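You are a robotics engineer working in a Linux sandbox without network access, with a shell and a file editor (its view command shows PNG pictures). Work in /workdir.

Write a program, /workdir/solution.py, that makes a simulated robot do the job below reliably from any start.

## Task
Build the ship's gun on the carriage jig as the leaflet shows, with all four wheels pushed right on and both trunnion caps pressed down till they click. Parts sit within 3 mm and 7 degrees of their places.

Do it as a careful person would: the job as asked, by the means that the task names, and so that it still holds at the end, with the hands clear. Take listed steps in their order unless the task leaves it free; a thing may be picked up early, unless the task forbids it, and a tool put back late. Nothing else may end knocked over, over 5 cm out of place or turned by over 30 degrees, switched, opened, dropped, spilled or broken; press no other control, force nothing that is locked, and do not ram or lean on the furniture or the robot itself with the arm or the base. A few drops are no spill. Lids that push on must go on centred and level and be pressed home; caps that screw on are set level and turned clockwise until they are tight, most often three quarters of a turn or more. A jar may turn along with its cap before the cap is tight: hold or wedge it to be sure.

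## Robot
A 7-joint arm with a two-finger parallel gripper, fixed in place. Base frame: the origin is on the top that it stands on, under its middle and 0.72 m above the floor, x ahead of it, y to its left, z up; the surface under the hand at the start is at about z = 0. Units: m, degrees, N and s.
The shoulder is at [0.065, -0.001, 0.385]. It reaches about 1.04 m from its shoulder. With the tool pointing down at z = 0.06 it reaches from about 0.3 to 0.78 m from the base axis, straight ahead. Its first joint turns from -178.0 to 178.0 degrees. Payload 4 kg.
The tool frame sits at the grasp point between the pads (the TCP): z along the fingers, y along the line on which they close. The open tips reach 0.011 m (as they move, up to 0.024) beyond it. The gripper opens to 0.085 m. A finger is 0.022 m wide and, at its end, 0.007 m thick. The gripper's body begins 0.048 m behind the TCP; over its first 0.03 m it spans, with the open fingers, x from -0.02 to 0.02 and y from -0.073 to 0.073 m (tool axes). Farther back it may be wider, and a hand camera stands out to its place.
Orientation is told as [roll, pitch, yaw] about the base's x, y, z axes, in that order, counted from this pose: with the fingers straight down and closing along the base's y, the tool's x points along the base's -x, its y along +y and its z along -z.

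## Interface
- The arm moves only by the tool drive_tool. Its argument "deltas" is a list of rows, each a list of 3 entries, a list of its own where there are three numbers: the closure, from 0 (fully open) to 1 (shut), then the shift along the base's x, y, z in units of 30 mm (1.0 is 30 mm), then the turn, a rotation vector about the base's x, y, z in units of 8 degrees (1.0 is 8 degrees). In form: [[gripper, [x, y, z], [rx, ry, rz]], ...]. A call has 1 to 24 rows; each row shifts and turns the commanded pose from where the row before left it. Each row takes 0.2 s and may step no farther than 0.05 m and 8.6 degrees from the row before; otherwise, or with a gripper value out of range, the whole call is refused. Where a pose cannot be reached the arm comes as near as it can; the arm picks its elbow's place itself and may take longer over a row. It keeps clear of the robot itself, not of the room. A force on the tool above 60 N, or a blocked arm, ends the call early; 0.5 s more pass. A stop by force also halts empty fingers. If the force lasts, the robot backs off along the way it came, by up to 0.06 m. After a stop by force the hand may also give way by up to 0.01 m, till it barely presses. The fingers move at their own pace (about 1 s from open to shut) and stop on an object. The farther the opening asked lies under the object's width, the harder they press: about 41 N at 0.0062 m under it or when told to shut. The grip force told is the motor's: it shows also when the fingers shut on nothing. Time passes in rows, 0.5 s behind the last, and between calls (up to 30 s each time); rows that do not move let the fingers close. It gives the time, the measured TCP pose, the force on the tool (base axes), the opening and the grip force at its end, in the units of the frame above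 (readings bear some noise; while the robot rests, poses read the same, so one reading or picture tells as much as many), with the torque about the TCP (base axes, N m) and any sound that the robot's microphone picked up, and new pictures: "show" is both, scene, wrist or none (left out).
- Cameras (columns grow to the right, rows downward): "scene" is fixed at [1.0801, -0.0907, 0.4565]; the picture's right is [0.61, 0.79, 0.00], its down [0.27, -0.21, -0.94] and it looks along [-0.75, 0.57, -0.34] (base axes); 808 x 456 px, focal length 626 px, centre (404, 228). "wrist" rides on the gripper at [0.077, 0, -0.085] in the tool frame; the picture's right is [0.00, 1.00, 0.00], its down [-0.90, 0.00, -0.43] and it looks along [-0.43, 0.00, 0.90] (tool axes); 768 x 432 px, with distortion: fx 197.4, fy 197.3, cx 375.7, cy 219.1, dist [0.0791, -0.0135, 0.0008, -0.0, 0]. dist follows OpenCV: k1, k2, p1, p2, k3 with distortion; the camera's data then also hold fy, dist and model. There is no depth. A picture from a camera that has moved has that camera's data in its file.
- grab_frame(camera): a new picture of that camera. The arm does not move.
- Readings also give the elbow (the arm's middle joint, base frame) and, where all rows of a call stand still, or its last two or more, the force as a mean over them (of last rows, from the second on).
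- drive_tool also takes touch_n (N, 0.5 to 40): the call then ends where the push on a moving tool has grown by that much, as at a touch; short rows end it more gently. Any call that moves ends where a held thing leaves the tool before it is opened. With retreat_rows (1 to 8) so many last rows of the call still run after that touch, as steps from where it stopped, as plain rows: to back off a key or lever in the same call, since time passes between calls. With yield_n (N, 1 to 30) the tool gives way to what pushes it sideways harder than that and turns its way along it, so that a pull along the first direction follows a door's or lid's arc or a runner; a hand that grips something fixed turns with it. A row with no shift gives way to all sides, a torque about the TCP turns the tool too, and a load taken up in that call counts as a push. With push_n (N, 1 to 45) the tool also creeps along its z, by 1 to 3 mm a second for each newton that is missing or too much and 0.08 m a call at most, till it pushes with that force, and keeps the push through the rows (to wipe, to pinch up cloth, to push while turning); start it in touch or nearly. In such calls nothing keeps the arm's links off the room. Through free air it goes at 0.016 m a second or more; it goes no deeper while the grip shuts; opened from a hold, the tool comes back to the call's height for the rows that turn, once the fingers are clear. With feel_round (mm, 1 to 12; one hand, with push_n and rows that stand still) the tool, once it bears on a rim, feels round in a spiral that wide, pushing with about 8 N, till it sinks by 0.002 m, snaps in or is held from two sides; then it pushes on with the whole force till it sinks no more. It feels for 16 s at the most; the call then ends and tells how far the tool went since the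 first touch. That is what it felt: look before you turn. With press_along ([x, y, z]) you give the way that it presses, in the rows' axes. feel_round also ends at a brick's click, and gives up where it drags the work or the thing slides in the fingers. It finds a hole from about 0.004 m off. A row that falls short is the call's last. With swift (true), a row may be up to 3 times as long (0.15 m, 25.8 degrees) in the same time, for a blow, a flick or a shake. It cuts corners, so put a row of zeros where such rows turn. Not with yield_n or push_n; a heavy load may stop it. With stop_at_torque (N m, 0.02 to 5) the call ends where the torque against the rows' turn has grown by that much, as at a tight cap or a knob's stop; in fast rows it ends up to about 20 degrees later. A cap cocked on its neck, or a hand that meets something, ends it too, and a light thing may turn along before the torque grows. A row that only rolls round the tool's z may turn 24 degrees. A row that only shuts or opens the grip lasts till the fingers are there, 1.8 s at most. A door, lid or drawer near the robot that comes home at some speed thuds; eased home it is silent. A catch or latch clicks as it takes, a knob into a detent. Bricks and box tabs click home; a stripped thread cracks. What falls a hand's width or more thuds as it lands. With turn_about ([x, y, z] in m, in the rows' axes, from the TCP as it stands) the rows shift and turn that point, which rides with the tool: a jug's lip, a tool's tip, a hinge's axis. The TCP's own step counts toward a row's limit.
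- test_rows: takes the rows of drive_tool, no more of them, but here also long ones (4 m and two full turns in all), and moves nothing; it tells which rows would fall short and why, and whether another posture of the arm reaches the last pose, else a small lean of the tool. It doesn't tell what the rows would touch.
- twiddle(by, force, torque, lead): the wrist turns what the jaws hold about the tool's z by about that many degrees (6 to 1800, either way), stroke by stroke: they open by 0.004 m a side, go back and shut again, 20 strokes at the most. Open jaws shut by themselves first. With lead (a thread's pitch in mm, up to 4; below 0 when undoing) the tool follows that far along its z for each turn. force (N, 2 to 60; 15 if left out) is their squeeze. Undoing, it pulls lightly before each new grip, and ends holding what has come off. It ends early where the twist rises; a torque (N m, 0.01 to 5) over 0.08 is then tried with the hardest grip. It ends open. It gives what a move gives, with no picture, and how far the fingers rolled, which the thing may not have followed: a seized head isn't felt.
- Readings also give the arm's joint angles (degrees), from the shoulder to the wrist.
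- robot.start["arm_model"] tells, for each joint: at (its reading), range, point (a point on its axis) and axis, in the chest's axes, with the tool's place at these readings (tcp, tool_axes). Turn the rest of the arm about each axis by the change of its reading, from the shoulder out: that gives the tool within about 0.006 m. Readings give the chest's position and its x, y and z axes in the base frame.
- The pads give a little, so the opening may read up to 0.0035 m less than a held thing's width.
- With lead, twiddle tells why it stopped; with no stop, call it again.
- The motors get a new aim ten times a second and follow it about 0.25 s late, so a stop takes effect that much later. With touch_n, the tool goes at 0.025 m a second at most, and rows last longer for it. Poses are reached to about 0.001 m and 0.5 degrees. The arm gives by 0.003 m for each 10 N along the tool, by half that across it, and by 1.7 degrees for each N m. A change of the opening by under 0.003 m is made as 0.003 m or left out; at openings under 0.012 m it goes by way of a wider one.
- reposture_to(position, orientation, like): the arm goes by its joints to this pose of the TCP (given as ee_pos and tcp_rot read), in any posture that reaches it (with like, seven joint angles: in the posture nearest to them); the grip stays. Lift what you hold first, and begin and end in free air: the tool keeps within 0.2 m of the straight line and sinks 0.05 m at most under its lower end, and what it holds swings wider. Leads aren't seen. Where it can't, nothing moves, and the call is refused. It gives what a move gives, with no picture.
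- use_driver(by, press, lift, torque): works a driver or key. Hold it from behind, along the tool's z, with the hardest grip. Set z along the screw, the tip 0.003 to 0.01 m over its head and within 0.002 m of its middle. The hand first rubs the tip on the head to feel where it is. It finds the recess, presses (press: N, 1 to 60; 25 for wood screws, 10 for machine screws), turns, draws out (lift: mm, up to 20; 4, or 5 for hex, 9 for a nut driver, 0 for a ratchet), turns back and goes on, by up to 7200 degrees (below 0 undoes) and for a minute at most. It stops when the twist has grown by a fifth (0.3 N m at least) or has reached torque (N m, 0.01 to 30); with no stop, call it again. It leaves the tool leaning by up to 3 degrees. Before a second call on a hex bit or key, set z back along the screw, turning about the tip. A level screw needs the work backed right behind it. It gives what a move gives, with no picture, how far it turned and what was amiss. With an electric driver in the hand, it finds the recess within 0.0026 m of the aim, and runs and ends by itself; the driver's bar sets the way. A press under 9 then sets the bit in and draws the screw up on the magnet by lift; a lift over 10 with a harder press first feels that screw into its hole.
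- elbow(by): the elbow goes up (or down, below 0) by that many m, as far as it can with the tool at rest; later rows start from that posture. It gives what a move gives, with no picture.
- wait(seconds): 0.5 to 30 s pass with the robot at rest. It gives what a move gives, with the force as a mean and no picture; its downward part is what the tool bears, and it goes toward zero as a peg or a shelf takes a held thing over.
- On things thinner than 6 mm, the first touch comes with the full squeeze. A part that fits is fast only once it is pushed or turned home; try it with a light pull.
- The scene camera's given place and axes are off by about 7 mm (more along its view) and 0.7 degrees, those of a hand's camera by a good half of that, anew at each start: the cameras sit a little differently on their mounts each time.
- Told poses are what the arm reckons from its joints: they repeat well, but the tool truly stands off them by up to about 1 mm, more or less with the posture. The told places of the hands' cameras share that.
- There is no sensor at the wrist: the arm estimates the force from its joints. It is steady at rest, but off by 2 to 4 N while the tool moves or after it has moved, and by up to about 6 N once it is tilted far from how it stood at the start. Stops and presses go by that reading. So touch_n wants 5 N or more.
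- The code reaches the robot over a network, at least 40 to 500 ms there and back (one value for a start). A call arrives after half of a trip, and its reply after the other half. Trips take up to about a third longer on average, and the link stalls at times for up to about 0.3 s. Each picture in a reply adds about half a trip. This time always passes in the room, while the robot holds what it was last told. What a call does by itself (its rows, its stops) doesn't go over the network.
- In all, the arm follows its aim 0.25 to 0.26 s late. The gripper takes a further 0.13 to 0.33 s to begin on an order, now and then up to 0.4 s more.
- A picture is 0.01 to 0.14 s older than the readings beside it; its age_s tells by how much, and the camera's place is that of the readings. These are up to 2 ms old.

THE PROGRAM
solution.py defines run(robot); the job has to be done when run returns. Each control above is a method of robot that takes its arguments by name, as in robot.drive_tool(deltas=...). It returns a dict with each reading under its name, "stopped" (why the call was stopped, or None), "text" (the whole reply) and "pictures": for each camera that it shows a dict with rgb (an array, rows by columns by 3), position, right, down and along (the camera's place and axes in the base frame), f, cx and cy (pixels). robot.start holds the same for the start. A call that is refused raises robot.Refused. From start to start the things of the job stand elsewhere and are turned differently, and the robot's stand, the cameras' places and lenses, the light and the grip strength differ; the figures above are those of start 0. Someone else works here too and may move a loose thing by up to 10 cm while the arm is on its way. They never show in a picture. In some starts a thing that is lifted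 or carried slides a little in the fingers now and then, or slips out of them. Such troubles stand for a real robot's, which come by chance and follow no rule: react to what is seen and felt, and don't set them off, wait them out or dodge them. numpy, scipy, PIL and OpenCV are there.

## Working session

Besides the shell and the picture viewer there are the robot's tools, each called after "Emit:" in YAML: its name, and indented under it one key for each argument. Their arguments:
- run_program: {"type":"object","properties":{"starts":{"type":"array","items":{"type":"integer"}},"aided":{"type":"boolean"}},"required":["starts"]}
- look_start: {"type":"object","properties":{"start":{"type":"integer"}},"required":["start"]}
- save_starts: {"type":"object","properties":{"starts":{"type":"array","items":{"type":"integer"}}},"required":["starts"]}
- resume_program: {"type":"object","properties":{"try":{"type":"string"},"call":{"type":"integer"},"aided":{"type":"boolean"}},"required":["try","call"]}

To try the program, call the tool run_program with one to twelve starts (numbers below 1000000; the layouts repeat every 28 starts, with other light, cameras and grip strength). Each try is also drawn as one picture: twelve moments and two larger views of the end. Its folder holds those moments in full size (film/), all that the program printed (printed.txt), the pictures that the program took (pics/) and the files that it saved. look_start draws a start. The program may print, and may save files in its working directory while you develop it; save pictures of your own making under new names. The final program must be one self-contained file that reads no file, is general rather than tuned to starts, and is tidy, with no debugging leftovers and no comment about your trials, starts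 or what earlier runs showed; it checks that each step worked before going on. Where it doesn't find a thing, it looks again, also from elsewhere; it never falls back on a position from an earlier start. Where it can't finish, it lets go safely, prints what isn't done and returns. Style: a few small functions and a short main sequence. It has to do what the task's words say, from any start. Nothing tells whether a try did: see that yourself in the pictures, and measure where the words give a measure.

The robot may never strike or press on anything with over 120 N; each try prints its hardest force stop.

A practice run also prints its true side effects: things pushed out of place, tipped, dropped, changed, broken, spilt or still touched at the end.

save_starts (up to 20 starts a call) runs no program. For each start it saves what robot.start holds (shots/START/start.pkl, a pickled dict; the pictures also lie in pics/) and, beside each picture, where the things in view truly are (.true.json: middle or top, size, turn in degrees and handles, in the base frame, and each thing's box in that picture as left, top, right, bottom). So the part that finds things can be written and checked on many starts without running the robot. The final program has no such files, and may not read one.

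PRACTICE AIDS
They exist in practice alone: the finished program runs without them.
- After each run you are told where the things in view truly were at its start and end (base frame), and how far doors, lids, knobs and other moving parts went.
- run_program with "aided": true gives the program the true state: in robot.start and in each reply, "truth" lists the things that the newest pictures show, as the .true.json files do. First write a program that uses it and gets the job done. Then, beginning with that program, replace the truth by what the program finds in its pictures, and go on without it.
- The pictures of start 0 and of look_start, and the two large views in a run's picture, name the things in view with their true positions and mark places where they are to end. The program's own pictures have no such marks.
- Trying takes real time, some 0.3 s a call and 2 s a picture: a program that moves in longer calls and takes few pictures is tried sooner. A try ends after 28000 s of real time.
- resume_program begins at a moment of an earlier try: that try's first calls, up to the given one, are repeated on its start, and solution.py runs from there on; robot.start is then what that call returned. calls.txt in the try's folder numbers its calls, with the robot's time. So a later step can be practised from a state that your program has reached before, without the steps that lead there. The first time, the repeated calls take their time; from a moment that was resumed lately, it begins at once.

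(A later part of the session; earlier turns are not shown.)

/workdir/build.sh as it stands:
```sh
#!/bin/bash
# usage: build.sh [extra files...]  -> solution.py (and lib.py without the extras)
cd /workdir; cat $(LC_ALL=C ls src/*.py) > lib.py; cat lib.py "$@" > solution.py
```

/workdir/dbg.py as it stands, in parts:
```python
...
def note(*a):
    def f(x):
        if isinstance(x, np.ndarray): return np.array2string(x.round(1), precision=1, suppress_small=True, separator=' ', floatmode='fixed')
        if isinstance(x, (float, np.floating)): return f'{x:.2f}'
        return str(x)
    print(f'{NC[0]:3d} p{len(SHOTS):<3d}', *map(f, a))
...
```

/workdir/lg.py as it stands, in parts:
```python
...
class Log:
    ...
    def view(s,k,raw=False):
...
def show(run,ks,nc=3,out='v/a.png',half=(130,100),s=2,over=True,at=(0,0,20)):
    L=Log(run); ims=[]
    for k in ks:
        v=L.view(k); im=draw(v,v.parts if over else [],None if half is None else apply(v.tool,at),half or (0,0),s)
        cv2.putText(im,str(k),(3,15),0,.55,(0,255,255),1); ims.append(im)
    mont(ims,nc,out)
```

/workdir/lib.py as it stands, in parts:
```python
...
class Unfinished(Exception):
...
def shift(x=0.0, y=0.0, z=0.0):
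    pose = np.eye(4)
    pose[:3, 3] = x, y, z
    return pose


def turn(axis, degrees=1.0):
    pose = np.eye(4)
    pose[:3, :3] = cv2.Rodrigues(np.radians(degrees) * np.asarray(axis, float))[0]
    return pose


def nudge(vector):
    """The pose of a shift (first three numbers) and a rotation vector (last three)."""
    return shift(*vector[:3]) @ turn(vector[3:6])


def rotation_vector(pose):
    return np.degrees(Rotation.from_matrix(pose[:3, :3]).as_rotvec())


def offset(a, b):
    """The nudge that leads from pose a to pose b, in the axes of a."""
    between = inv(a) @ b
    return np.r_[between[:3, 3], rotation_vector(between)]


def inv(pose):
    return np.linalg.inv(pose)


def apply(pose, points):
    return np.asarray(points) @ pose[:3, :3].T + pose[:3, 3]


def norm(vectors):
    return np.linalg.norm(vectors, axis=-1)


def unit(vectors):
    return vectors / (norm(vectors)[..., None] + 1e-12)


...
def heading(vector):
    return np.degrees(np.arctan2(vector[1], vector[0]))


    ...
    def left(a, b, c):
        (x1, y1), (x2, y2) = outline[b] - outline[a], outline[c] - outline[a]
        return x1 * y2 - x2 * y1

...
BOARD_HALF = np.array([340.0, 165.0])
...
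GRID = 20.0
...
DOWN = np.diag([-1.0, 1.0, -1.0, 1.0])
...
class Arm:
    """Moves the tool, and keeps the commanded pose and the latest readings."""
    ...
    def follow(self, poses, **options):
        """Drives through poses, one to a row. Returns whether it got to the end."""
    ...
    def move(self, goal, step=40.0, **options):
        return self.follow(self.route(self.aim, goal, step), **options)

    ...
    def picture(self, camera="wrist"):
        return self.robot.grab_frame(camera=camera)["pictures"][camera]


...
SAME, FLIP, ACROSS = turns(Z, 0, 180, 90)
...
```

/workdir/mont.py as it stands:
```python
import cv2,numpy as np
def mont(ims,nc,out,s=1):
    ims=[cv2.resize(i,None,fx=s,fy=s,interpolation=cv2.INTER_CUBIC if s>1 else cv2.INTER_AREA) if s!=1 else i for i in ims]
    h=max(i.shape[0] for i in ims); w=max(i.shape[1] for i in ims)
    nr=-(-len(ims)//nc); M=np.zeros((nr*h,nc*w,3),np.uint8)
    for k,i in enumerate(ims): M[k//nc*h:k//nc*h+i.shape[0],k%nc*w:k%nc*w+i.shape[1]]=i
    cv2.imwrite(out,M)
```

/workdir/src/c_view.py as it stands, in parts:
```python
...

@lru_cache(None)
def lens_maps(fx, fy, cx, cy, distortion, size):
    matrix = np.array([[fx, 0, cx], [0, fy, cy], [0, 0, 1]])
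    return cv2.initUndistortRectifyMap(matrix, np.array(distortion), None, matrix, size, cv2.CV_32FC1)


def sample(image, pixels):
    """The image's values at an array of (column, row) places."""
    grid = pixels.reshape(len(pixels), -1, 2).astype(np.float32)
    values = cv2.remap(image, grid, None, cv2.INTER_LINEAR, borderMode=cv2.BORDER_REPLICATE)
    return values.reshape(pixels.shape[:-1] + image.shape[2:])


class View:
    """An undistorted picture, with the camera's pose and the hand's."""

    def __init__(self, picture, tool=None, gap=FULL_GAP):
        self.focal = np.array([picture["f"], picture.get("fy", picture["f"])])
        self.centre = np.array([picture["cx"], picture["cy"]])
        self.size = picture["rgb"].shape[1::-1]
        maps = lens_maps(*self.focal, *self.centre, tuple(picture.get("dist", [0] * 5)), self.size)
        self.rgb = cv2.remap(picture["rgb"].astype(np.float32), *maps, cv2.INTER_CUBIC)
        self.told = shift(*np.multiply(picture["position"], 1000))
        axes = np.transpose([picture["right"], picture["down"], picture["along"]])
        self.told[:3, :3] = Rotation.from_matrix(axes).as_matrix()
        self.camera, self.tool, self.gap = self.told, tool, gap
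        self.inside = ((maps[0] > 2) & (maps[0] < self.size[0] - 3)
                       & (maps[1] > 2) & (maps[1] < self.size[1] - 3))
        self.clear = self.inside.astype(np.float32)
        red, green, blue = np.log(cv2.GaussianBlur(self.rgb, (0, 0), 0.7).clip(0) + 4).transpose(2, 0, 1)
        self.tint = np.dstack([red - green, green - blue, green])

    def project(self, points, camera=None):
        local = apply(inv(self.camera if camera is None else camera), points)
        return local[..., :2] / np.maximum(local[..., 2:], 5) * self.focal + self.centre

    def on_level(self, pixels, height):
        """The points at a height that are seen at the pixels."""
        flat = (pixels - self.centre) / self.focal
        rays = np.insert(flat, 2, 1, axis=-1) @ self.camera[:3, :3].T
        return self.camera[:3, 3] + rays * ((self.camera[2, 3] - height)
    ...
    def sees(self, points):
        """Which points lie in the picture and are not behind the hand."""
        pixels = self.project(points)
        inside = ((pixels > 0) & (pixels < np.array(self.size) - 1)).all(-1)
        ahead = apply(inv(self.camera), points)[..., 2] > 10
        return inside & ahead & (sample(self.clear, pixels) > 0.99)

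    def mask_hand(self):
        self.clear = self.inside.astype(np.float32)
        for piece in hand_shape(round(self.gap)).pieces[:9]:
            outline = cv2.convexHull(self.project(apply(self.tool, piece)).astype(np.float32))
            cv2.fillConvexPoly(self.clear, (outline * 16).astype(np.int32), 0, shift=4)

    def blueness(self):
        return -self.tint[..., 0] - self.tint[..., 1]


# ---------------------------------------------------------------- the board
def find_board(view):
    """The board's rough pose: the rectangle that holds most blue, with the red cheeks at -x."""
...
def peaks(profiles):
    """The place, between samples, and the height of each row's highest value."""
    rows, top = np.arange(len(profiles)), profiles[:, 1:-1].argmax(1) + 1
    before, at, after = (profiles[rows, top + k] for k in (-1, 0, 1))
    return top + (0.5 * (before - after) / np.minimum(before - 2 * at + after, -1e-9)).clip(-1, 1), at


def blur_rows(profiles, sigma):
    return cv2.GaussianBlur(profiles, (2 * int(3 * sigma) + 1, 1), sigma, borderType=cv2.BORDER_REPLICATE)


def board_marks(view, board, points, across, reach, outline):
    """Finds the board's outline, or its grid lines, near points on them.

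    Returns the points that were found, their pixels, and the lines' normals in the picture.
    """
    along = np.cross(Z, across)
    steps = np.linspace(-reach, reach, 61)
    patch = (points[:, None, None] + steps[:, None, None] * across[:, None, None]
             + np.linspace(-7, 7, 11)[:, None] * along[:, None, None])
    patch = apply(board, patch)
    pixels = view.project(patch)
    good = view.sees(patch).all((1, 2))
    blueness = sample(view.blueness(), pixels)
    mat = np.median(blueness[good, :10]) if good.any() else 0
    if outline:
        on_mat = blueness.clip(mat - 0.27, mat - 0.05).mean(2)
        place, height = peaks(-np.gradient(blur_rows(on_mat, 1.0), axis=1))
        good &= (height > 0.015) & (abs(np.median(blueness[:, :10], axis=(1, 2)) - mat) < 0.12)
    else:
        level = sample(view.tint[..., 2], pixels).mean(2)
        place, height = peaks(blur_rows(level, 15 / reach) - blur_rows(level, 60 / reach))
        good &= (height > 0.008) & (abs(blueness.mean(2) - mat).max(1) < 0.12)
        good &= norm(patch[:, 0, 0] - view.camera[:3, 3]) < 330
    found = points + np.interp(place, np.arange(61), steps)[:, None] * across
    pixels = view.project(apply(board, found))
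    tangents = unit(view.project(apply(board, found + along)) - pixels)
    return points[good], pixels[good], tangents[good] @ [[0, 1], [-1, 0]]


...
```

```bash
cd /workdir
head -95 runs/012_start7/printed.txt | cut -c1-170
```

```text
 24 p11  seat [  0.9   1.9 -10.6  -0.1  -0.3   0.2] [290.6 448.2   9.0  -0.1   0.0  89.9]
 27 p11  touch 27 [ 0.2 -0.6 26.6] [0.7 1.3 1.0] 0.00
 28 p11  touch 26 [ 0.1 -0.9 25.1] [-1.0  1.5  1.0] 0.00
 29 p11  touch 25 [ 0.1 -0.8 24.3] [-1.5  0.7  1.1] 0.00
 30 p11  touch 24 [ 0.2 -0.8 24.3] [-1.4  0.7  1.5] 0.00
 31 p11  touch 23 [-0.0 -0.8 23.3] [-0.7  0.3  3.1] 0.00
 32 p11  touch 22 [-0.0 -0.8 23.3] [-1.2 -0.3  6.2] 0.00
 33 p11  touch 21 [-0.0 -0.8 23.3] [-1.6 -0.8  8.3] 0.00
 34 p11  touch 20 [ 0.1 -0.8 23.3] [-2.0 -1.3 10.4] 0.00
 36 p11  ['jig', 'cheek', 'cheek', 'barrel', 'quoin', 'trunnion cap', 'trunnion cap', 'axletree', 'axletree', 'wheel', 'wheel', 'wheel', 'wheel']
 40 p13  plan axletree 0.72 [  0.0   0.0 -36.3   0.0   0.0 -90.0] 28 28
 49 p16  settle [1.6 1.7 1.7]
 51 p16  picked axletree [-0.8  1.5  1.6 -0.0 -0.1 -0.3] 14.10 28.10
 54 p16  settle [1.1 1.7 1.7]
 55 p17  in hand [ 0.2  0.8 -0.1 -0.4 -0.6  0.0] 0.57
 55 p17  jig [-0.5  0.9 -0.0 -0.0 -0.0  0.9]
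 56 p17  settle [1.6 1.2 1.1]
 57 p17  !! time: 97.9 | ee_pos: [0.2526, 0.4911, 0.0789] | tcp_rot: [0.1, -0.5, -179.2] | contact_force: [1.4, 1.2, -0.4] | torque: [-0.33, 0.24, 0.13] | finger_gap: 0.0
 57 p17  in 8 [-0.9  1.1 10.2] [-0.1 -0.4  0.0] [ 1.4  1.2 -0.4] stopped in row 1: the force on the tool changed by as much as was asked; the commanded pose now lies on t
 63 p19  seated [-0.1  3.6  0.8  0.8  4.4  1.0] 0.41 jig [-0.5 -0.6 -0.0 -0.0 -0.0 -0.7]
 63 p19  plan axletree 1.24 [  0.0   0.0 -36.3   0.0   0.0 -90.0] 28 28
 71 p22  settle [ 1.7  1.1 -0.2]
 73 p22  picked axletree [-1.1 -1.7 -0.5 -0.3  0.3  0.1] 14.10 27.20
 76 p22  settle [ 1.9  1.6 -0.1]
 77 p23  in hand [ 1.6  1.0 -0.5 -0.3 -0.5  0.0] 0.56
 77 p23  jig [ 0.9  1.8 -0.0  0.0 -0.0 -0.1]
 78 p23  settle [2.1 1.5 0.3]
 79 p23  !! time: 127.9 | ee_pos: [0.2504, 0.4033, 0.0806] | tcp_rot: [0.0, 0.5, -180.0] | contact_force: [1.0, 0.6, 0.3] | torque: [-0.29, 0.13, 0.04] | finger_gap: 0.01
 79 p23  in 8 [-1.1  2.4  9.8] [-0.0  0.2 -0.0] [1.0 0.6 0.3] stopped in row 1: the force on the tool changed by as much as was asked; the commanded pose now lies on the 
 85 p25  seated [-0.8  1.7  3.6 -2.3  7.0  1.7] 0.42 jig [ 0.1 -1.6 -0.0 -0.0 -0.0 -0.1]
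 85 p25  plan cheek 0.00 [-14.0   0.0 -43.5   0.0   0.0 180.0] 22 22
 93 p28  settle [-0.5  0.4 -0.1]
 95 p28  picked cheek [-1.4  0.1 -0.2  0.2  0.1 -0.1] 8.90 39.00
 98 p28  settle [-0.6  0.7  0.4]
 99 p29  in hand [ 2.2  0.4 -4.6  0.3  2.1  0.4] 0.46
 99 p29  jig [-1.0 -0.1 -0.0  0.0  0.0 -0.0]
100 p29  settle [-1.4  0.5  0.2]
101 p29  in 8 [ 0.9 -1.3 10.2] [-0.1 -0.0 -0.1] [0.9 1.7 4.2] None None
102 p29  !! time: 153.6 | ee_pos: [0.2364, 0.4596, 0.098] | tcp_rot: [0.1, 0.1, -90.0] | contact_force: [1.1, 1.0, 1.7] | torque: [-0.12, -0.03, 0.14] | finger_gap: 0.008
102 p29  in 5.00 [ 0.5 -0.8 10.3] [-0.1 -0.0 -0.1] [1.1 1.0 1.7] stopped in row 1: the force on the tool changed by as much as was asked; the commanded pose now lies on t
108 p31  seated [-1.5  1.8  5.2  2.7  0.2 -0.5] 0.00 jig [ 0.1 -0.0 -0.0  0.0 -0.0  0.2]
108 p31  plan cheek 0.19 [-14.0   0.0 -43.5   0.0   0.0 180.0] 22 22
116 p34  settle [-2.3 -0.1  0.1]
118 p34  picked cheek [-0.1  0.3  0.5  0.4 -0.1  0.0] 8.90 38.60
121 p34  settle [-1.9  0.5 -0.1]
122 p35  in hand [ 3.1  0.4 -4.5  0.2  1.4  0.3] 0.44
122 p35  jig [-0.1  0.0 -0.0 -0.0  0.0 -0.3]
123 p35  settle [-2.3 -0.5 -0.9]
124 p35  in 8 [ 0.8 -3.2 11.9] [-0.1  0.4 -0.2] [2.9 1.4 6.4] None None
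125 p35  !! time: 182.7 | ee_pos: [0.2801, 0.4616, 0.0988] | tcp_rot: [0.2, 0.3, -89.8] | contact_force: [0.7, -0.2, 0.8] | torque: [0.03, 0.04, 0.01] | finger_gap: 0.008
125 p35  in 5.00 [ 1.3 -4.4 11.8] [-0.2  0.4 -0.3] [ 0.7 -0.2  0.8] stopped in row 1: the force on the tool changed by as much as was asked; the commanded pose now lies o
131 p37  seated [ 1.0  2.1  1.1  0.9 -1.1 -3.9] 0.09 jig [ 1.0  0.7 -0.0 -0.0  0.0  0.4]
131 p37  plan wheel 2.30 [ -0.0   9.2 -17.8   7.9  -7.9  89.8] 45 45
139 p40  settle [0.4 0.2 1.7]
141 p40  picked wheel [-0.1  0.4  1.2  0.1 -0.2  0.0] 30.70 38.20
145 p40  settle [-1.0  0.7  2.1]
146 p41  in hand [ 1.9  0.8 -2.8 -0.2  0.6  0.1] 0.61
146 p41  jig [-0.6  0.9 -0.0  0.0 -0.0 -0.1]
147 p41  settle [-0.2  0.1  1.5]
148 p41  in 13 [ -0.0 -13.9  -2.0] [ 0.2  0.1 -0.4] [ 2.4 -0.7  0.0] None None
149 p41  in 7.50 [ 0.1 -8.0 -1.2] [ 0.2  0.1 -0.4] [ 2.8  0.3 -0.6] None None
150 p41  in 2 [ 0.5 -2.7 -1.5] [ 0.2  0.1 -0.5] [3.1 0.6 0.1] None None
151 p41  in 0 [-0.5 -0.2 -1.8] [ 0.2  0.1 -0.4] [ 2.5 -0.5 -0.8] None None
152 p41  in -2 [-0.3  0.9 -1.8] [ 0.2  0.1 -0.4] [ 1.4 -0.1 -0.1] None None
153 p41  in -4 [ 0.2  3.4 -1.7] [ 0.2  0.1 -0.4] [2.6 0.6 0.4] None None
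159 p43  seated [ 1.3 -2.0 -8.3  0.8 -0.8  0.4] 0.71 jig [-0.1  0.3 -0.0 -0.0  0.0 -0.0]
159 p43  plan wheel 2.20 [ -0.0   9.2 -17.8   7.9  -7.9  89.8] 45 45
167 p46  settle [-0.8 -0.9  1.4]
169 p46  picked wheel [ 1.3 -0.9  1.2 -0.1 -0.0  0.0] 30.70 38.20
172 p46  settle [-0.5 -1.3  0.9]
173 p47  in hand [ 2.1  1.0 -2.6 -0.3  0.3 -0.0] 0.69
173 p47  jig [-0.3  6.4  0.0 -0.0 -0.0 -0.3]
174 p47  settle [-1.3 -0.8  1.2]
175 p47  in 13 [  1.1 -14.3  -1.2] [-0.0 -0.0 -0.2] [ 1.0  1.4 -0.3] None None
176 p47  in 7.50 [ 1.5 -8.3 -1.4] [-0.1 -0.0 -0.2] [2.7 0.1 0.1] None None
177 p47  in 2 [ 1.2 -3.0 -1.5] [-0.0 -0.0 -0.2] [ 1.8 -0.1 -1.3] None None
178 p47  in 0 [ 0.9 -1.5 -1.7] [-0.0 -0.0 -0.2] [ 2.7  0.9 -1.3] None None
179 p47  in -2 [ 1.5  1.1 -1.6] [-0.1 -0.0 -0.2] [ 2.1  0.3 -1.8] None None
180 p47  in -4 [ 1.1  1.7 -1.2] [-0.1  0.2 -0.1] [ 3.7  2.4 -3.4] None None
186 p49  seated [-0.3 -0.0 -7.8  0.8  0.4  2.7] 0.75 jig [ 0.3 -0.9 -0.0  0.0 -0.0 -2.9]
186 p49  plan wheel 2.61 [ -0.0   8.8 -15.3   7.9   7.9 -89.8] 45 45
195 p52  settle [-2.0 -1.0  1.3]
197 p52  picked wheel [-1.3  1.4  0.9 -0.3  0.2  0.0] 30.70 37.80
201 p52  settle [ 4.9 -2.1 -3.6]
202 p53  in hand [  5.3   0.1  -1.5  -0.0 -19.8  -0.0] 0.69
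202 p53  jig [ 0.1  0.8 -0.0 -0.0 -0.0  1.9]
203 p53  settle [ 4.0 -2.3 -3.3]
204 p53  !! time: 295.6 | ee_pos: [0.1837, 0.4958, 0.062] | tcp_rot: [-0.2, 9.6, 179.0] | contact_force: [-0.7, 0.2, 1.9] | torque: [0.02, -0.06, 0.13] | finger_gap: 0.03
204 p53  in 13 [ 2.7 19.8  3.8] [ 0.2 -0.6 -0.1] [-0.7  0.2  1.9] stopped in row 1: the force on the tool changed by as much as was asked; the commanded pose now lies on 
210 p55  seated [-0.4 -0.3 -0.4 10.4 -0.1  6.6] 0.27 jig [ 0.1  0.3 -0.0 -0.0 -0.0 -2.3]
210 p55  plan wheel 2.29 [  0.0  -6.0 -16.6   0.0   0.0 -90.0] 45 45
no clear way
210 p55  plan wheel 2.29 [  0.0  -6.0 -16.6   0.0   0.0 -90.0] 45 45
no clear way
210 p55  plan wheel 2.29 [  0.0  -6.0 -16.6   0.0   0.0 -90.0] 45 45
```

View /workdir/runs/012_start7/film.png

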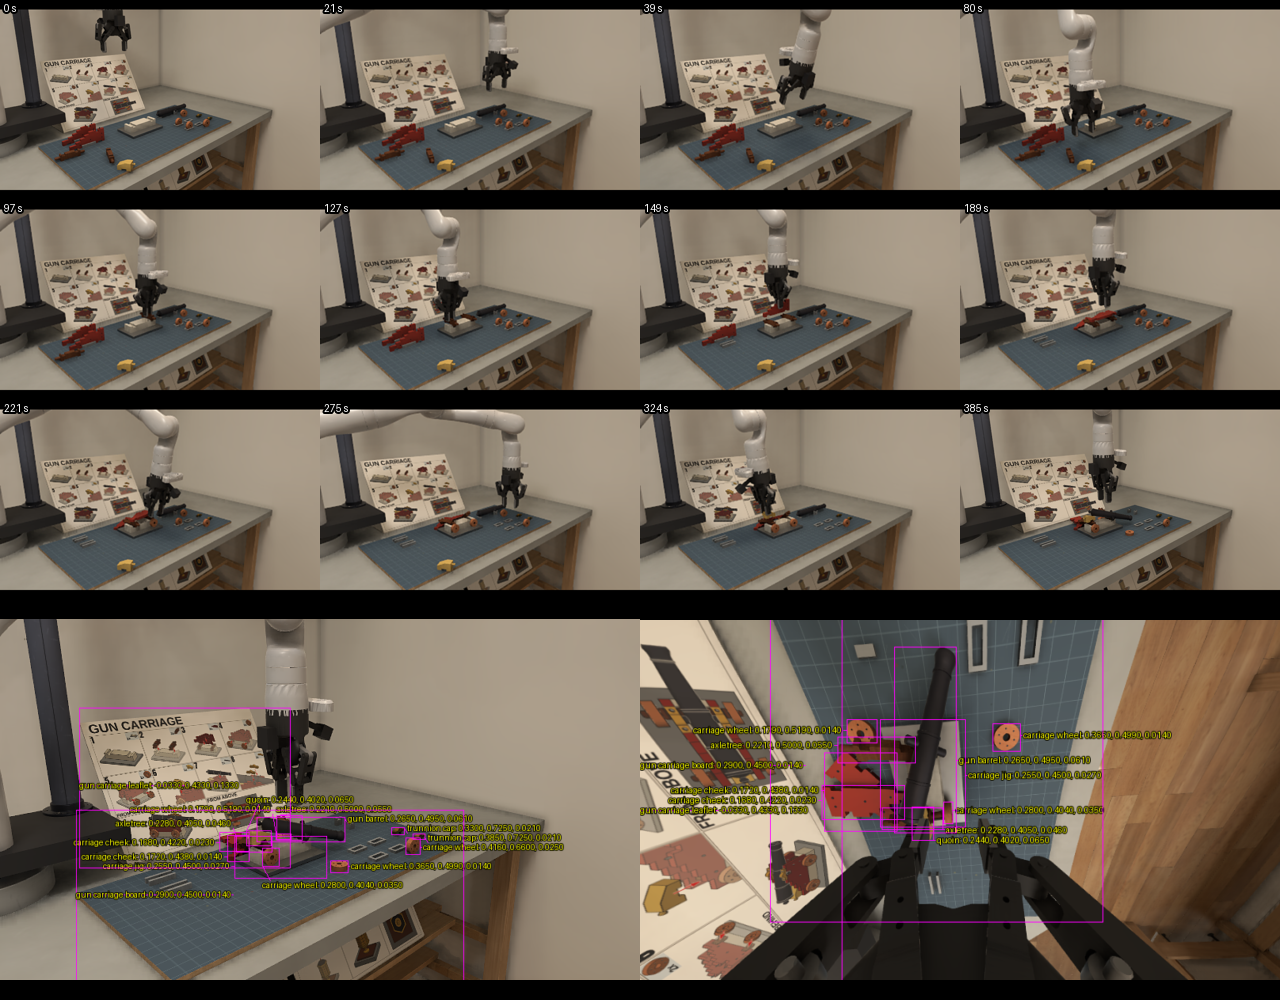

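```bash
cd /workdir && cat > ex3.py <<'E'

def note(*a): pass
def run(robot):
    arm=Arm(robot); np.set_printoptions(precision=1,suppress=True,floatmode='fixed',linewidth=200)
    arm.move(shift(z=max(0,340-arm.aim[2,3]))@arm.aim)
    R=np.random.default_rng(0)
    def res(g): return (g-arm.pose)[:3,3]
    def rot(g): return rotation_vector(g@inv(arm.pose))
    def fix(g,k=1): return shift(*k*res(g))@arm.aim
    for trial in range(12):
        g=shift(255+R.uniform(-40,40),450+R.uniform(-50,50),130)@turn(Z,R.choice([-90,-180,-30]))@DOWN
        arm.move(shift(*R.uniform(-60,60,2),40)@g); arm.move(shift(z=15)@g); arm.move(g,8)
        out=[res(g)]; r0=rot(g); mode='ABCD'[trial%4]
        for k in range(3):
            a=fix(g)
            if mode=='A': arm.follow([a])
            if mode=='B': arm.follow([shift(r*np.cos(t*np.pi/2),r*np.sin(t*np.pi/2),0)@a for t,r in enumerate([3,3,3,2.5,2.2,2,1.7,1.4,1.1,.8,.5,.3,0])])
            if mode=='C':
                t=np.cross(Z,unit(g[:3,3]*[1,1,0]-60*X))
                if k==0: a=arm.aim
                arm.follow([shift(*(t*4+Z*8))@a]*2+[shift(*(t*4+Z*8)*s)@a for s in (.66,.33,0)])
            if mode=='D': arm.follow([fix(g,0.5)]*3)
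            out.append(res(g))
        r1=rot(g); down=[]
        for d in (3,6,10):
            arm.move(shift(z=-(4 if d==10 else 3))@arm.aim,4,**({'touch_n':6} if trial>=4 else {})); down.append(res(shift(z=-d)@g))
        print(mode,*out,'| down',*down,'rot',r0,r1)
        if trial==11:
            g=shift(z=-10)@g
            for w in range(3): arm.reply=robot.wait(seconds=1); print(res(g))
E
./build.sh ex3.py
```

```text
(no output)
```

Emit:
run_program:
  starts: [7]

```text
start 7: the program ran to its end; ended at 154 s after 112 calls; force stops 0; side effects: none; picture: runs/013_start7/film.png
truly, at the start (base frame, m): axletree middle [0.362, 0.24, 0.019], turned 67.0 degrees; carriage cheek middle [0.18, 0.234, 0.036], turned 90.0 degrees; axletree middle [0.274, 0.154, 0.019], turned 172.0 degrees; carriage cheek middle [0.235, 0.234, 0.036], turned 90.0 degrees; carriage wheel middle [0.33, 0.59, 0.024], turned 90.0 degrees; carriage wheel middle [0.275, 0.686, 0.024], turned -108.0 degrees; carriage wheel middle [0.385, 0.59, 0.024], turned 90.0 degrees; carriage wheel middle [0.416, 0.66, 0.024], turned 86.0 degrees; quoin middle [0.445, 0.241, 0.021], turned -147.0 degrees; gun barrel middle [0.21, 0.673, 0.028], turned 90.0 degrees; trunnion cap middle [0.33, 0.725, 0.021], turned 90.0 degrees; trunnion cap middle [0.385, 0.725, 0.021], turned 90.0 degrees; gun carriage leaflet middle [-0.033, 0.433, 0.133], turned 91.0 degrees; carriage jig middle [0.255, 0.45, 0.027], turned 90.0 degrees; gun carriage board middle [0.29, 0.45, 0.014], turned 90.0 degrees
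truly, at the end (base frame, m): axletree middle [0.362, 0.24, 0.019], turned 67.0 degrees; carriage cheek middle [0.18, 0.234, 0.036], turned 90.0 degrees; axletree middle [0.274, 0.154, 0.019], turned 172.0 degrees; carriage cheek middle [0.235, 0.234, 0.036], turned 90.0 degrees; carriage wheel middle [0.33, 0.59, 0.024], turned 90.0 degrees; carriage wheel middle [0.275, 0.686, 0.024], turned -108.0 degrees; carriage wheel middle [0.385, 0.59, 0.024], turned 90.0 degrees; carriage wheel middle [0.416, 0.66, 0.024], turned 86.0 degrees; quoin middle [0.445, 0.241, 0.021], turned -147.0 degrees; gun barrel middle [0.21, 0.673, 0.028], turned 90.0 degrees; trunnion cap middle [0.33, 0.725, 0.021], turned 90.0 degrees; trunnion cap middle [0.385, 0.725, 0.021], turned 90.0 degrees; carriage jig middle [0.255, 0.45, 0.027], turned 90.0 degrees; gun carriage board middle [0.29, 0.45, 0.014], turned 90.0 degrees; gun carriage leaflet middle [-0.033, 0.433, 0.133], turned 91.0 degrees; stern lantern leaflet middle [0.221, 0.67, -0.187], turned 90.0 degrees
A [-0.3 -0.3  0.3] [-0.2 -0.3 -0.1] [0.3 0.9 0.2] [-0.6 -0.8  0.1] | down [-0.7 -0.9 -0.3] [-0.1 -0.4  0.4] [-0.4 -1.2  0.1] rot [-0.1  0.1  0.0] [-0.1  0.2  0.0]
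B [-0.4 -0.0  1.0] [-0.3  0.1 -0.7] [ 0.1 -0.9  0.4] [-0.1  0.5 -0.3] | down [-0.4  0.4 -0.5] [-0.3  0.8  0.1] [-0.4  0.3 -0.2] rot [-0.0  0.1 -0.0] [-0.1  0.1  0.0]
C [-1.0 -0.3  0.2] [-1.2 -0.1  0.1] [ 0.2  0.4 -0.1] [-0.2  0.2 -0.5] | down [-0.3 -0.4  0.0] [ 0.3 -0.1  0.5] [-0.3 -0.6  0.3] rot [-0.1  0.1  0.2] [-0.1  0.1  0.2]
D [-0.4  0.1  0.5] [-0.4 -0.2  0.0] [-0.4 -0.1  0.1] [-0.4 -0.1  0.1] | down [-0.6  0.2  0.1] [-0.5 -0.0  0.4] [-0.0  0.3 -0.2] rot [-0.1 -0.1 -0.1] [-0.2 -0.1 -0.1]
A [-0.0 -0.2  1.1] [-0.0 -0.1 -0.2] [-0.0 -0.1  0.0] [-0.0 -0.1  0.0] | down [-0.3 -0.0  0.5] [-0.6  0.2 -0.2] [-0.7  0.3 -0.2] rot [0.0 0.0 0.1] [-0.1  0.0  0.1]
B [-0.9 -0.3  0.7] [-0.0 -0.4 -0.4] [0.6 0.2 0.3] [-0.4  0.4 -0.2] | down [-0.6  0.0  0.6] [-0.6 -0.1  0.0] [-0.3  0.2  0.1] rot [0.0 0.2 0.2] [0.0 0.2 0.2]
C [-1.1 -0.6  0.5] [-1.2 -0.7 -0.2] [-0.0 -0.0  0.7] [-0.2  0.2 -0.3] | down [ 0.1 -0.1 -0.2] [-0.0  0.1  0.0] [0.6 0.3 0.3] rot [-0.1  0.1 -0.0] [-0.1  0.1 -0.0]
D [-1.8  0.0  0.1] [-0.7  0.3  0.6] [-0.7  0.0 -0.3] [-0.7  0.1 -0.3] | down [-1.0 -0.1  0.1] [-0.6 -0.1  0.2] [-0.3  0.0 -0.3] rot [0.0 0.0 0.0] [0.0 0.0 0.0]
A [-1.2 -0.1  0.5] [-0.5  0.5 -1.0] [ 0.4 -0.2  0.3] [ 0.2 -0.2  0.1] | down [0.4 0.1 0.4] [0.1 0.0 0.6] [ 0.1 -0.6 -0.1] rot [0.0 0.1 0.1] [0.0 0.2 0.1]
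B [-1.3  0.9 -0.3] [-0.4  0.1  0.0] [ 0.3 -0.2 -0.3] [ 0.0 -0.3  0.5] | down [-0.5 -0.2  0.1] [ 0.2 -0.2  0.6] [0.1 0.0 0.4] rot [0.0 0.0 0.1] [-0.1 -0.0  0.1]
C [-1.1  1.2 -0.1] [-1.3  1.0  0.0] [-0.7 -1.0 -0.6] [ 0.4  0.9 -0.1] | down [0.6 0.6 0.0] [0.4 0.4 0.1] [ 0.2 -0.1  0.5] rot [-0.1 -0.1  0.1] [-0.1 -0.0  0.1]
D [-0.7 -0.2 -0.8] [-0.7 -0.3 -1.1] [ 0.2  0.5 -0.3] [ 0.2  0.4 -0.4] | down [-0.0  0.3  0.2] [-0.0 -0.1  0.0] [-0.0 -0.2  0.3] rot [ 0.0  0.0 -0.1] [-0.0  0.1 -0.1]
[-0.0 -0.3  0.2]
[-0.0 -0.3  0.2]
[-0.0 -0.3  0.2]
```

```bash
cd /workdir && cat runs/013_start7/printed.txt
```

```text
A [-0.3 -0.3  0.3] [-0.2 -0.3 -0.1] [0.3 0.9 0.2] [-0.6 -0.8  0.1] | down [-0.7 -0.9 -0.3] [-0.1 -0.4  0.4] [-0.4 -1.2  0.1] rot [-0.1  0.1  0.0] [-0.1  0.2  0.0]
B [-0.4 -0.0  1.0] [-0.3  0.1 -0.7] [ 0.1 -0.9  0.4] [-0.1  0.5 -0.3] | down [-0.4  0.4 -0.5] [-0.3  0.8  0.1] [-0.4  0.3 -0.2] rot [-0.0  0.1 -0.0] [-0.1  0.1  0.0]
C [-1.0 -0.3  0.2] [-1.2 -0.1  0.1] [ 0.2  0.4 -0.1] [-0.2  0.2 -0.5] | down [-0.3 -0.4  0.0] [ 0.3 -0.1  0.5] [-0.3 -0.6  0.3] rot [-0.1  0.1  0.2] [-0.1  0.1  0.2]
D [-0.4  0.1  0.5] [-0.4 -0.2  0.0] [-0.4 -0.1  0.1] [-0.4 -0.1  0.1] | down [-0.6  0.2  0.1] [-0.5 -0.0  0.4] [-0.0  0.3 -0.2] rot [-0.1 -0.1 -0.1] [-0.2 -0.1 -0.1]
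A [-0.0 -0.2  1.1] [-0.0 -0.1 -0.2] [-0.0 -0.1  0.0] [-0.0 -0.1  0.0] | down [-0.3 -0.0  0.5] [-0.6  0.2 -0.2] [-0.7  0.3 -0.2] rot [0.0 0.0 0.1] [-0.1  0.0  0.1]
B [-0.9 -0.3  0.7] [-0.0 -0.4 -0.4] [0.6 0.2 0.3] [-0.4  0.4 -0.2] | down [-0.6  0.0  0.6] [-0.6 -0.1  0.0] [-0.3  0.2  0.1] rot [0.0 0.2 0.2] [0.0 0.2 0.2]
C [-1.1 -0.6  0.5] [-1.2 -0.7 -0.2] [-0.0 -0.0  0.7] [-0.2  0.2 -0.3] | down [ 0.1 -0.1 -0.2] [-0.0  0.1  0.0] [0.6 0.3 0.3] rot [-0.1  0.1 -0.0] [-0.1  0.1 -0.0]
D [-1.8  0.0  0.1] [-0.7  0.3  0.6] [-0.7  0.0 -0.3] [-0.7  0.1 -0.3] | down [-1.0 -0.1  0.1] [-0.6 -0.1  0.2] [-0.3  0.0 -0.3] rot [0.0 0.0 0.0] [0.0 0.0 0.0]
A [-1.2 -0.1  0.5] [-0.5  0.5 -1.0] [ 0.4 -0.2  0.3] [ 0.2 -0.2  0.1] | down [0.4 0.1 0.4] [0.1 0.0 0.6] [ 0.1 -0.6 -0.1] rot [0.0 0.1 0.1] [0.0 0.2 0.1]
B [-1.3  0.9 -0.3] [-0.4  0.1  0.0] [ 0.3 -0.2 -0.3] [ 0.0 -0.3  0.5] | down [-0.5 -0.2  0.1] [ 0.2 -0.2  0.6] [0.1 0.0 0.4] rot [0.0 0.0 0.1] [-0.1 -0.0  0.1]
C [-1.1  1.2 -0.1] [-1.3  1.0  0.0] [-0.7 -1.0 -0.6] [ 0.4  0.9 -0.1] | down [0.6 0.6 0.0] [0.4 0.4 0.1] [ 0.2 -0.1  0.5] rot [-0.1 -0.1  0.1] [-0.1 -0.0  0.1]
D [-0.7 -0.2 -0.8] [-0.7 -0.3 -1.1] [ 0.2  0.5 -0.3] [ 0.2  0.4 -0.4] | down [-0.0  0.3  0.2] [-0.0 -0.1  0.0] [-0.0 -0.2  0.3] rot [ 0.0  0.0 -0.1] [-0.0  0.1 -0.1]
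[-0.0 -0.3  0.2]
[-0.0 -0.3  0.2]
[-0.0 -0.3  0.2]
```

```bash
cd /workdir && export OMP_NUM_THREADS=1 OPENBLAS_NUM_THREADS=1 && python3 - <<'E'
p='/workdir/src/c_view.py'; s=open(p).read()
old=s[s.index('def board_marks('):]
new='''@lru_cache(None)
def board_lines(outline):
    """Points on the board's outline or on its grid lines, and the way across the line at each."""
    points, across = [], []
    for axis, other in ((X, Y), (Y, X)):
        half, other_half = BOARD_HALF @ axis[:2], BOARD_HALF @ other[:2]
        ticks = GRID * np.arange(-20, 21)
        lines = (-half, half) if outline else ticks[abs(ticks) < half - 10]
        for line, place in itertools.product(lines, ticks[abs(ticks + 10) < other_half - 8] + 10):
            points.append(line * axis + place * other)
            across.append(axis * (np.sign(line) if outline else 1))
    return np.array(points), np.array(across)


def board_marks(view, board, mat, reach, outline=False):
    """Finds the board's outline, or its grid lines, within reach of where they should be.

    Returns points on the lines, the pixels found for them, and the lines' normals in the picture.
    """
    points, across = board_lines(outline)
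    placed = apply(board, points)
    near = view.sees(placed) & (norm(placed - view.camera[:3, 3]) < (900 if outline else 330))
    if not near.any():
        return np.zeros((0, 3)), np.zeros((0, 2)), np.zeros((0, 2))
    points, across, along = points[near], across[near], np.cross(Z, across[near])
    steps = np.linspace(-reach, reach, 61)
    patch = apply(board, points[:, None, None] + steps[:, None, None] * across[:, None, None]
                  + np.linspace(-7, 7, 11)[:, None] * along[:, None, None])
    tint = sample(view.tint, view.project(patch)) - mat
    warmth = tint[..., 0] + tint[..., 1]
    if outline:
        place, height = peaks(np.gradient(blur_rows(warmth.clip(0.05, 0.27).mean(2), 1.0), axis=1))
        good = (height > 0.015) & (abs(np.median(warmth[:, :10], axis=(1, 2))) < 0.12)
    else:
        level = tint[..., 2].mean(2)
        place, height = peaks(blur_rows(level, 15 / reach) - blur_rows(level, 60 / reach))
        good = (height > 0.008) & (abs(warmth.mean(2)).max(1) < 0.12)
    good &= view.sees(patch).all((1, 2))
    found = points + np.interp(place, np.arange(61), steps)[:, None] * across
    pixels = view.project(apply(board, found))
    tangents = unit(view.project(apply(board, found + along)) - pixels)
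    return points[good], pixels[good], tangents[good] @ [[0, 1], [-1, 0]]


def mat_tint(views, board):
    spots = apply(board, 0.85 * board_lines(False)[0])
    return np.median(np.vstack([sample(view.tint, view.project(spots))[view.sees(spots)]
                                for view in views]), axis=0)


def mark_misses(view, marks, board, camera):
    points, pixels, normals = marks
    return ((view.project(apply(board, points), camera) - pixels) * normals).sum(1)


def calibrate(views, board, mat):
    """Fits the camera's seat on the hand and the board's pose to the views.

    Returns both, and the middling error in pixels that is left.
    """
    values = np.zeros(9)
    spread = np.array([10, 10, 10, 1, 1, 1, 100, 100, 10])

    def placed(values):
        return board @ shift(*values[6:8]) @ turn(Z, values[8])

    for reach, outline in ((45, True), (25, True), (12, True), (7, False), (4, False)):
        marks = [board_marks(view, placed(values), mat, reach, outline) for view in views]

        def errors(values):
            return np.concatenate([values / spread] + [
                mark_misses(view, found, placed(values), view.told @ nudge(values))
                for view, found in zip(views, marks)])

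        solution = least_squares(errors, values, loss="soft_l1", f_scale=1.0 if outline else 0.4)
        values = solution.x
        for view in views:
            view.camera = view.told @ nudge(values)
    error = np.median(abs(solution.fun)) if len(solution.fun) > 300 else np.inf
    return nudge(values), placed(values), error


def register(view, board, mat):
    """The camera's pose by the grid that the view shows. With little grid it stays as it is."""
    marks = board_marks(view, board, mat, 5)
    spread = np.array([4, 4, 4, 0.6, 0.6, 0.6])
    solution = least_squares(
        lambda values: np.r_[mark_misses(view, marks, board, view.camera @ nudge(values)), values / spread],
        np.zeros(6), loss="soft_l1", f_scale=0.3)
    good = (abs(solution.fun) < 0.5).sum() > max(25, 0.6 * len(solution.fun))
    return view.camera @ nudge(solution.x * good)
'''
s=s.replace(old,new)
s=s.replace('''
    def blueness(self):
        return -self.tint[..., 0] - self.tint[..., 1]
''','')
open(p,'w').write(s)
E
./build.sh dbg.py; python3 - <<'E'
from lg import *
import time
np.set_printoptions(precision=2,suppress=True,floatmode='fixed',linewidth=200)
L=Log('012'); V=[L.view(k,True) for k in range(11)]
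b=find_board(V[0]); mat=mat_tint(V,b); print(mat,L.mat)
seat,b,e=calibrate(V,b,mat); print(offset(SAME,seat),offset(SAME,b),e)
for k in range(0,44):
    v=L.view(k,True); v.camera=v.told@seat; v.mask_hand(); t=time.time()
    C=register(v,b,mat); D=C@inv(v.camera); v.camera=C; m=board_marks(v,b,mat,5)
    print(k,v.tool[:3,3].round(),round(heading(v.tool[:3,0])),(D@v.tool-v.tool)[:3,3],rotation_vector(D),len(m[0]),np.median(abs(mark_misses(v,m,b,C))).round(3),round(time.time()-t,2))
E
```

```text
[-0.11 -0.03  4.42] [-0.11 -0.03  4.39]
[  0.95   1.87 -10.60  -0.09  -0.28   0.23] [290.65 448.17   9.00   0.00   0.00  89.91] 0.1820493088093178
0 [286.00 424.00 329.00] 0 [ 0.00 -0.00 -0.00] [0.00 0.00 0.00] 0 nan 0.0
1 [303.00 458.00 158.00] -60 [-0.37  0.26 -0.70] [-0.06  0.01 -0.02] 350 0.04 0.13
2 [318.00 461.00 159.00] -90 [ 0.25 -0.59  0.21] [ 0.09  0.03 -0.00] 263 0.089 0.1
3 [289.00 241.00 159.00] 0 [-0.14 -0.51 -0.02] [ 0.10 -0.10 -0.04] 315 0.078 0.12
4 [289.00 621.00 158.00] 0 [ 0.22 -0.48  0.04] [ 0.17  0.02 -0.02] 358 0.093 0.13
5 [288.00 431.00 159.00] 0 [-0.17 -0.03  0.17] [ 0.10 -0.05 -0.02] 314 0.081 0.13
6 [318.00 402.00 158.00] 90 [-0.09 -0.37 -0.14] [ 0.15  0.05 -0.00] 275 0.094 0.1
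7 [319.00 401.00 158.00] 90 [ 0.06 -1.06 -0.27] [ 0.24 -0.01 -0.03] 355 0.1 0.13
8 [348.00 241.00 158.00] 180 [ 0.36 -0.40 -0.06] [0.08 0.06 0.02] 300 0.11 0.12
9 [348.00 621.00 158.00] 180 [ 0.29 -0.37  0.09] [ 0.14  0.17 -0.01] 297 0.108 0.13
10 [348.00 431.00 158.00] 180 [ 0.25 -0.23 -0.11] [ 0.12  0.08 -0.04] 343 0.124 0.13
11 [286.00 402.00 101.00] 180 [ 0.17 -0.68 -0.11] [ 0.10  0.10 -0.03] 371 0.077 0.17
12 [286.00 492.00 101.00] 180 [ 0.28 -0.48 -0.21] [ 0.13  0.17 -0.02] 399 0.076 0.16
13 [351.00 289.00  83.00] -23 [-0.15 -0.29 -0.38] [ 0.01 -0.06 -0.01] 300 0.041 0.1
14 [316.00 207.00  84.00] -23 [-0.06 -0.07 -0.22] [ 0.04 -0.09 -0.03] 235 0.033 0.1
15 [360.00 236.00  76.00] -23 [-0.04 -0.27 -0.25] [ 0.00 -0.08  0.01] 223 0.035 0.08
16 [254.00 491.00  81.00] 0 [-0.44 -0.19 -0.21] [ 0.10 -0.07 -0.04] 350 0.062 0.16
17 [224.00 535.00 108.00] 1 [-0.41 -0.11 -0.22] [ 0.13 -0.07 -0.04] 358 0.074 0.15
18 [225.00 445.00 109.00] 1 [-0.42 -0.19  0.01] [ 0.11 -0.08 -0.03] 365 0.066 0.15
19 [322.00 174.00  84.00] -98 [ 0.26 -0.26 -0.42] [ 0.00  0.02 -0.03] 136 0.048 0.06
20 [313.00 114.00  84.00] 82 [-0.36 -0.94 -0.20] [ 0.17 -0.07 -0.03] 146 0.06 0.06
21 [272.00 151.00  78.00] 82 [-0.22 -0.74 -0.42] [ 0.14 -0.06 -0.05] 167 0.052 0.07
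22 [253.00 402.00  85.00] 0 [-0.14 -0.10 -0.21] [ 0.09 -0.11 -0.03] 362 0.072 0.16
23 [224.00 449.00 109.00] 0 [-0.42 -0.00 -0.13] [ 0.08 -0.09 -0.03] 358 0.074 0.16
24 [224.00 359.00 109.00] 0 [-0.18 -0.37 -0.23] [ 0.06 -0.12 -0.02] 349 0.083 0.15
25 [182.00 228.00 117.00] 60 [-0.09 -0.61 -0.15] [ 0.11 -0.04 -0.06] 264 0.042 0.1
26 [281.00 201.00 117.00] 90 [-0.13 -0.76 -0.29] [ 0.12 -0.00 -0.03] 260 0.067 0.1
27 [237.00 246.00  84.00] 90 [-0.04 -0.99 -0.22] [ 0.14 -0.01 -0.06] 259 0.051 0.1
28 [236.00 459.00 101.00] 90 [-0.21 -0.58 -0.50] [ 0.21  0.03 -0.05] 246 0.064 0.1
29 [191.00 415.00 152.00] 90 [-0.35 -0.45 -0.41] [ 0.18 -0.02 -0.07] 199 0.096 0.1
30 [281.00 416.00 151.00] 90 [-0.11 -0.62 -0.21] [ 0.24  0.02 -0.02] 248 0.086 0.11
31 [152.00 276.00 117.00] 0 [-0.15 -0.04 -0.19] [ 0.03 -0.04 -0.03] 187 0.082 0.09
32 [228.00 202.00 117.00] 90 [-0.15 -0.68 -0.36] [ 0.12 -0.01 -0.03] 292 0.065 0.09
33 [181.00 246.00  84.00] 90 [-0.18 -0.61 -0.55] [ 0.13 -0.02 -0.04] 271 0.052 0.1
34 [278.00 460.00 101.00] 90 [-0.33 -0.38 -0.35] [ 0.19  0.01 -0.05] 205 0.062 0.09
35 [231.00 416.00 152.00] 90 [ 0.08 -0.81 -0.29] [ 0.22  0.04 -0.05] 239 0.085 0.12
36 [321.00 416.00 151.00] 90 [-0.04 -0.70 -0.11] [ 0.25 -0.02 -0.02] 238 0.07 0.11
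37 [416.00 544.00  94.00] 180 [ 0.37 -0.49 -0.15] [ 0.15  0.15 -0.02] 329 0.072 0.12
38 [416.00 633.00  94.00] -180 [ 0.42 -0.67  0.03] [ 0.19  0.13 -0.00] 279 0.075 0.09
39 [371.00 589.00  73.00] -180 [-0.02 -0.58 -0.17] [0.16 0.09 0.00] 285 0.082 0.12
40 [319.00 492.00  58.00] 1 [-0.27  0.08 -0.37] [ 0.12 -0.05 -0.05] 339 0.069 0.14
41 [313.00 540.00 112.00] -60 [-0.37 -0.11 -0.28] [ 0.05 -0.03 -0.03] 240 0.054 0.13
42 [335.00 462.00 113.00] 90 [-0.31 -0.60 -0.20] [ 0.19 -0.01 -0.03] 237 0.076 0.12
43 [302.00 634.00  93.00] 0 [-0.43 -0.25  0.01] [ 0.15 -0.03 -0.03] 307 0.079 0.14
numpy/_core/fromnumeric.py:3860: RuntimeWarning: Mean of empty slice.
  return _methods._mean(a, axis=axis, dtype=dtype,
numpy/_core/_methods.py:144: RuntimeWarning: invalid value encountered in scalar divide
  ret = ret.dtype.type(ret / rcount)
```

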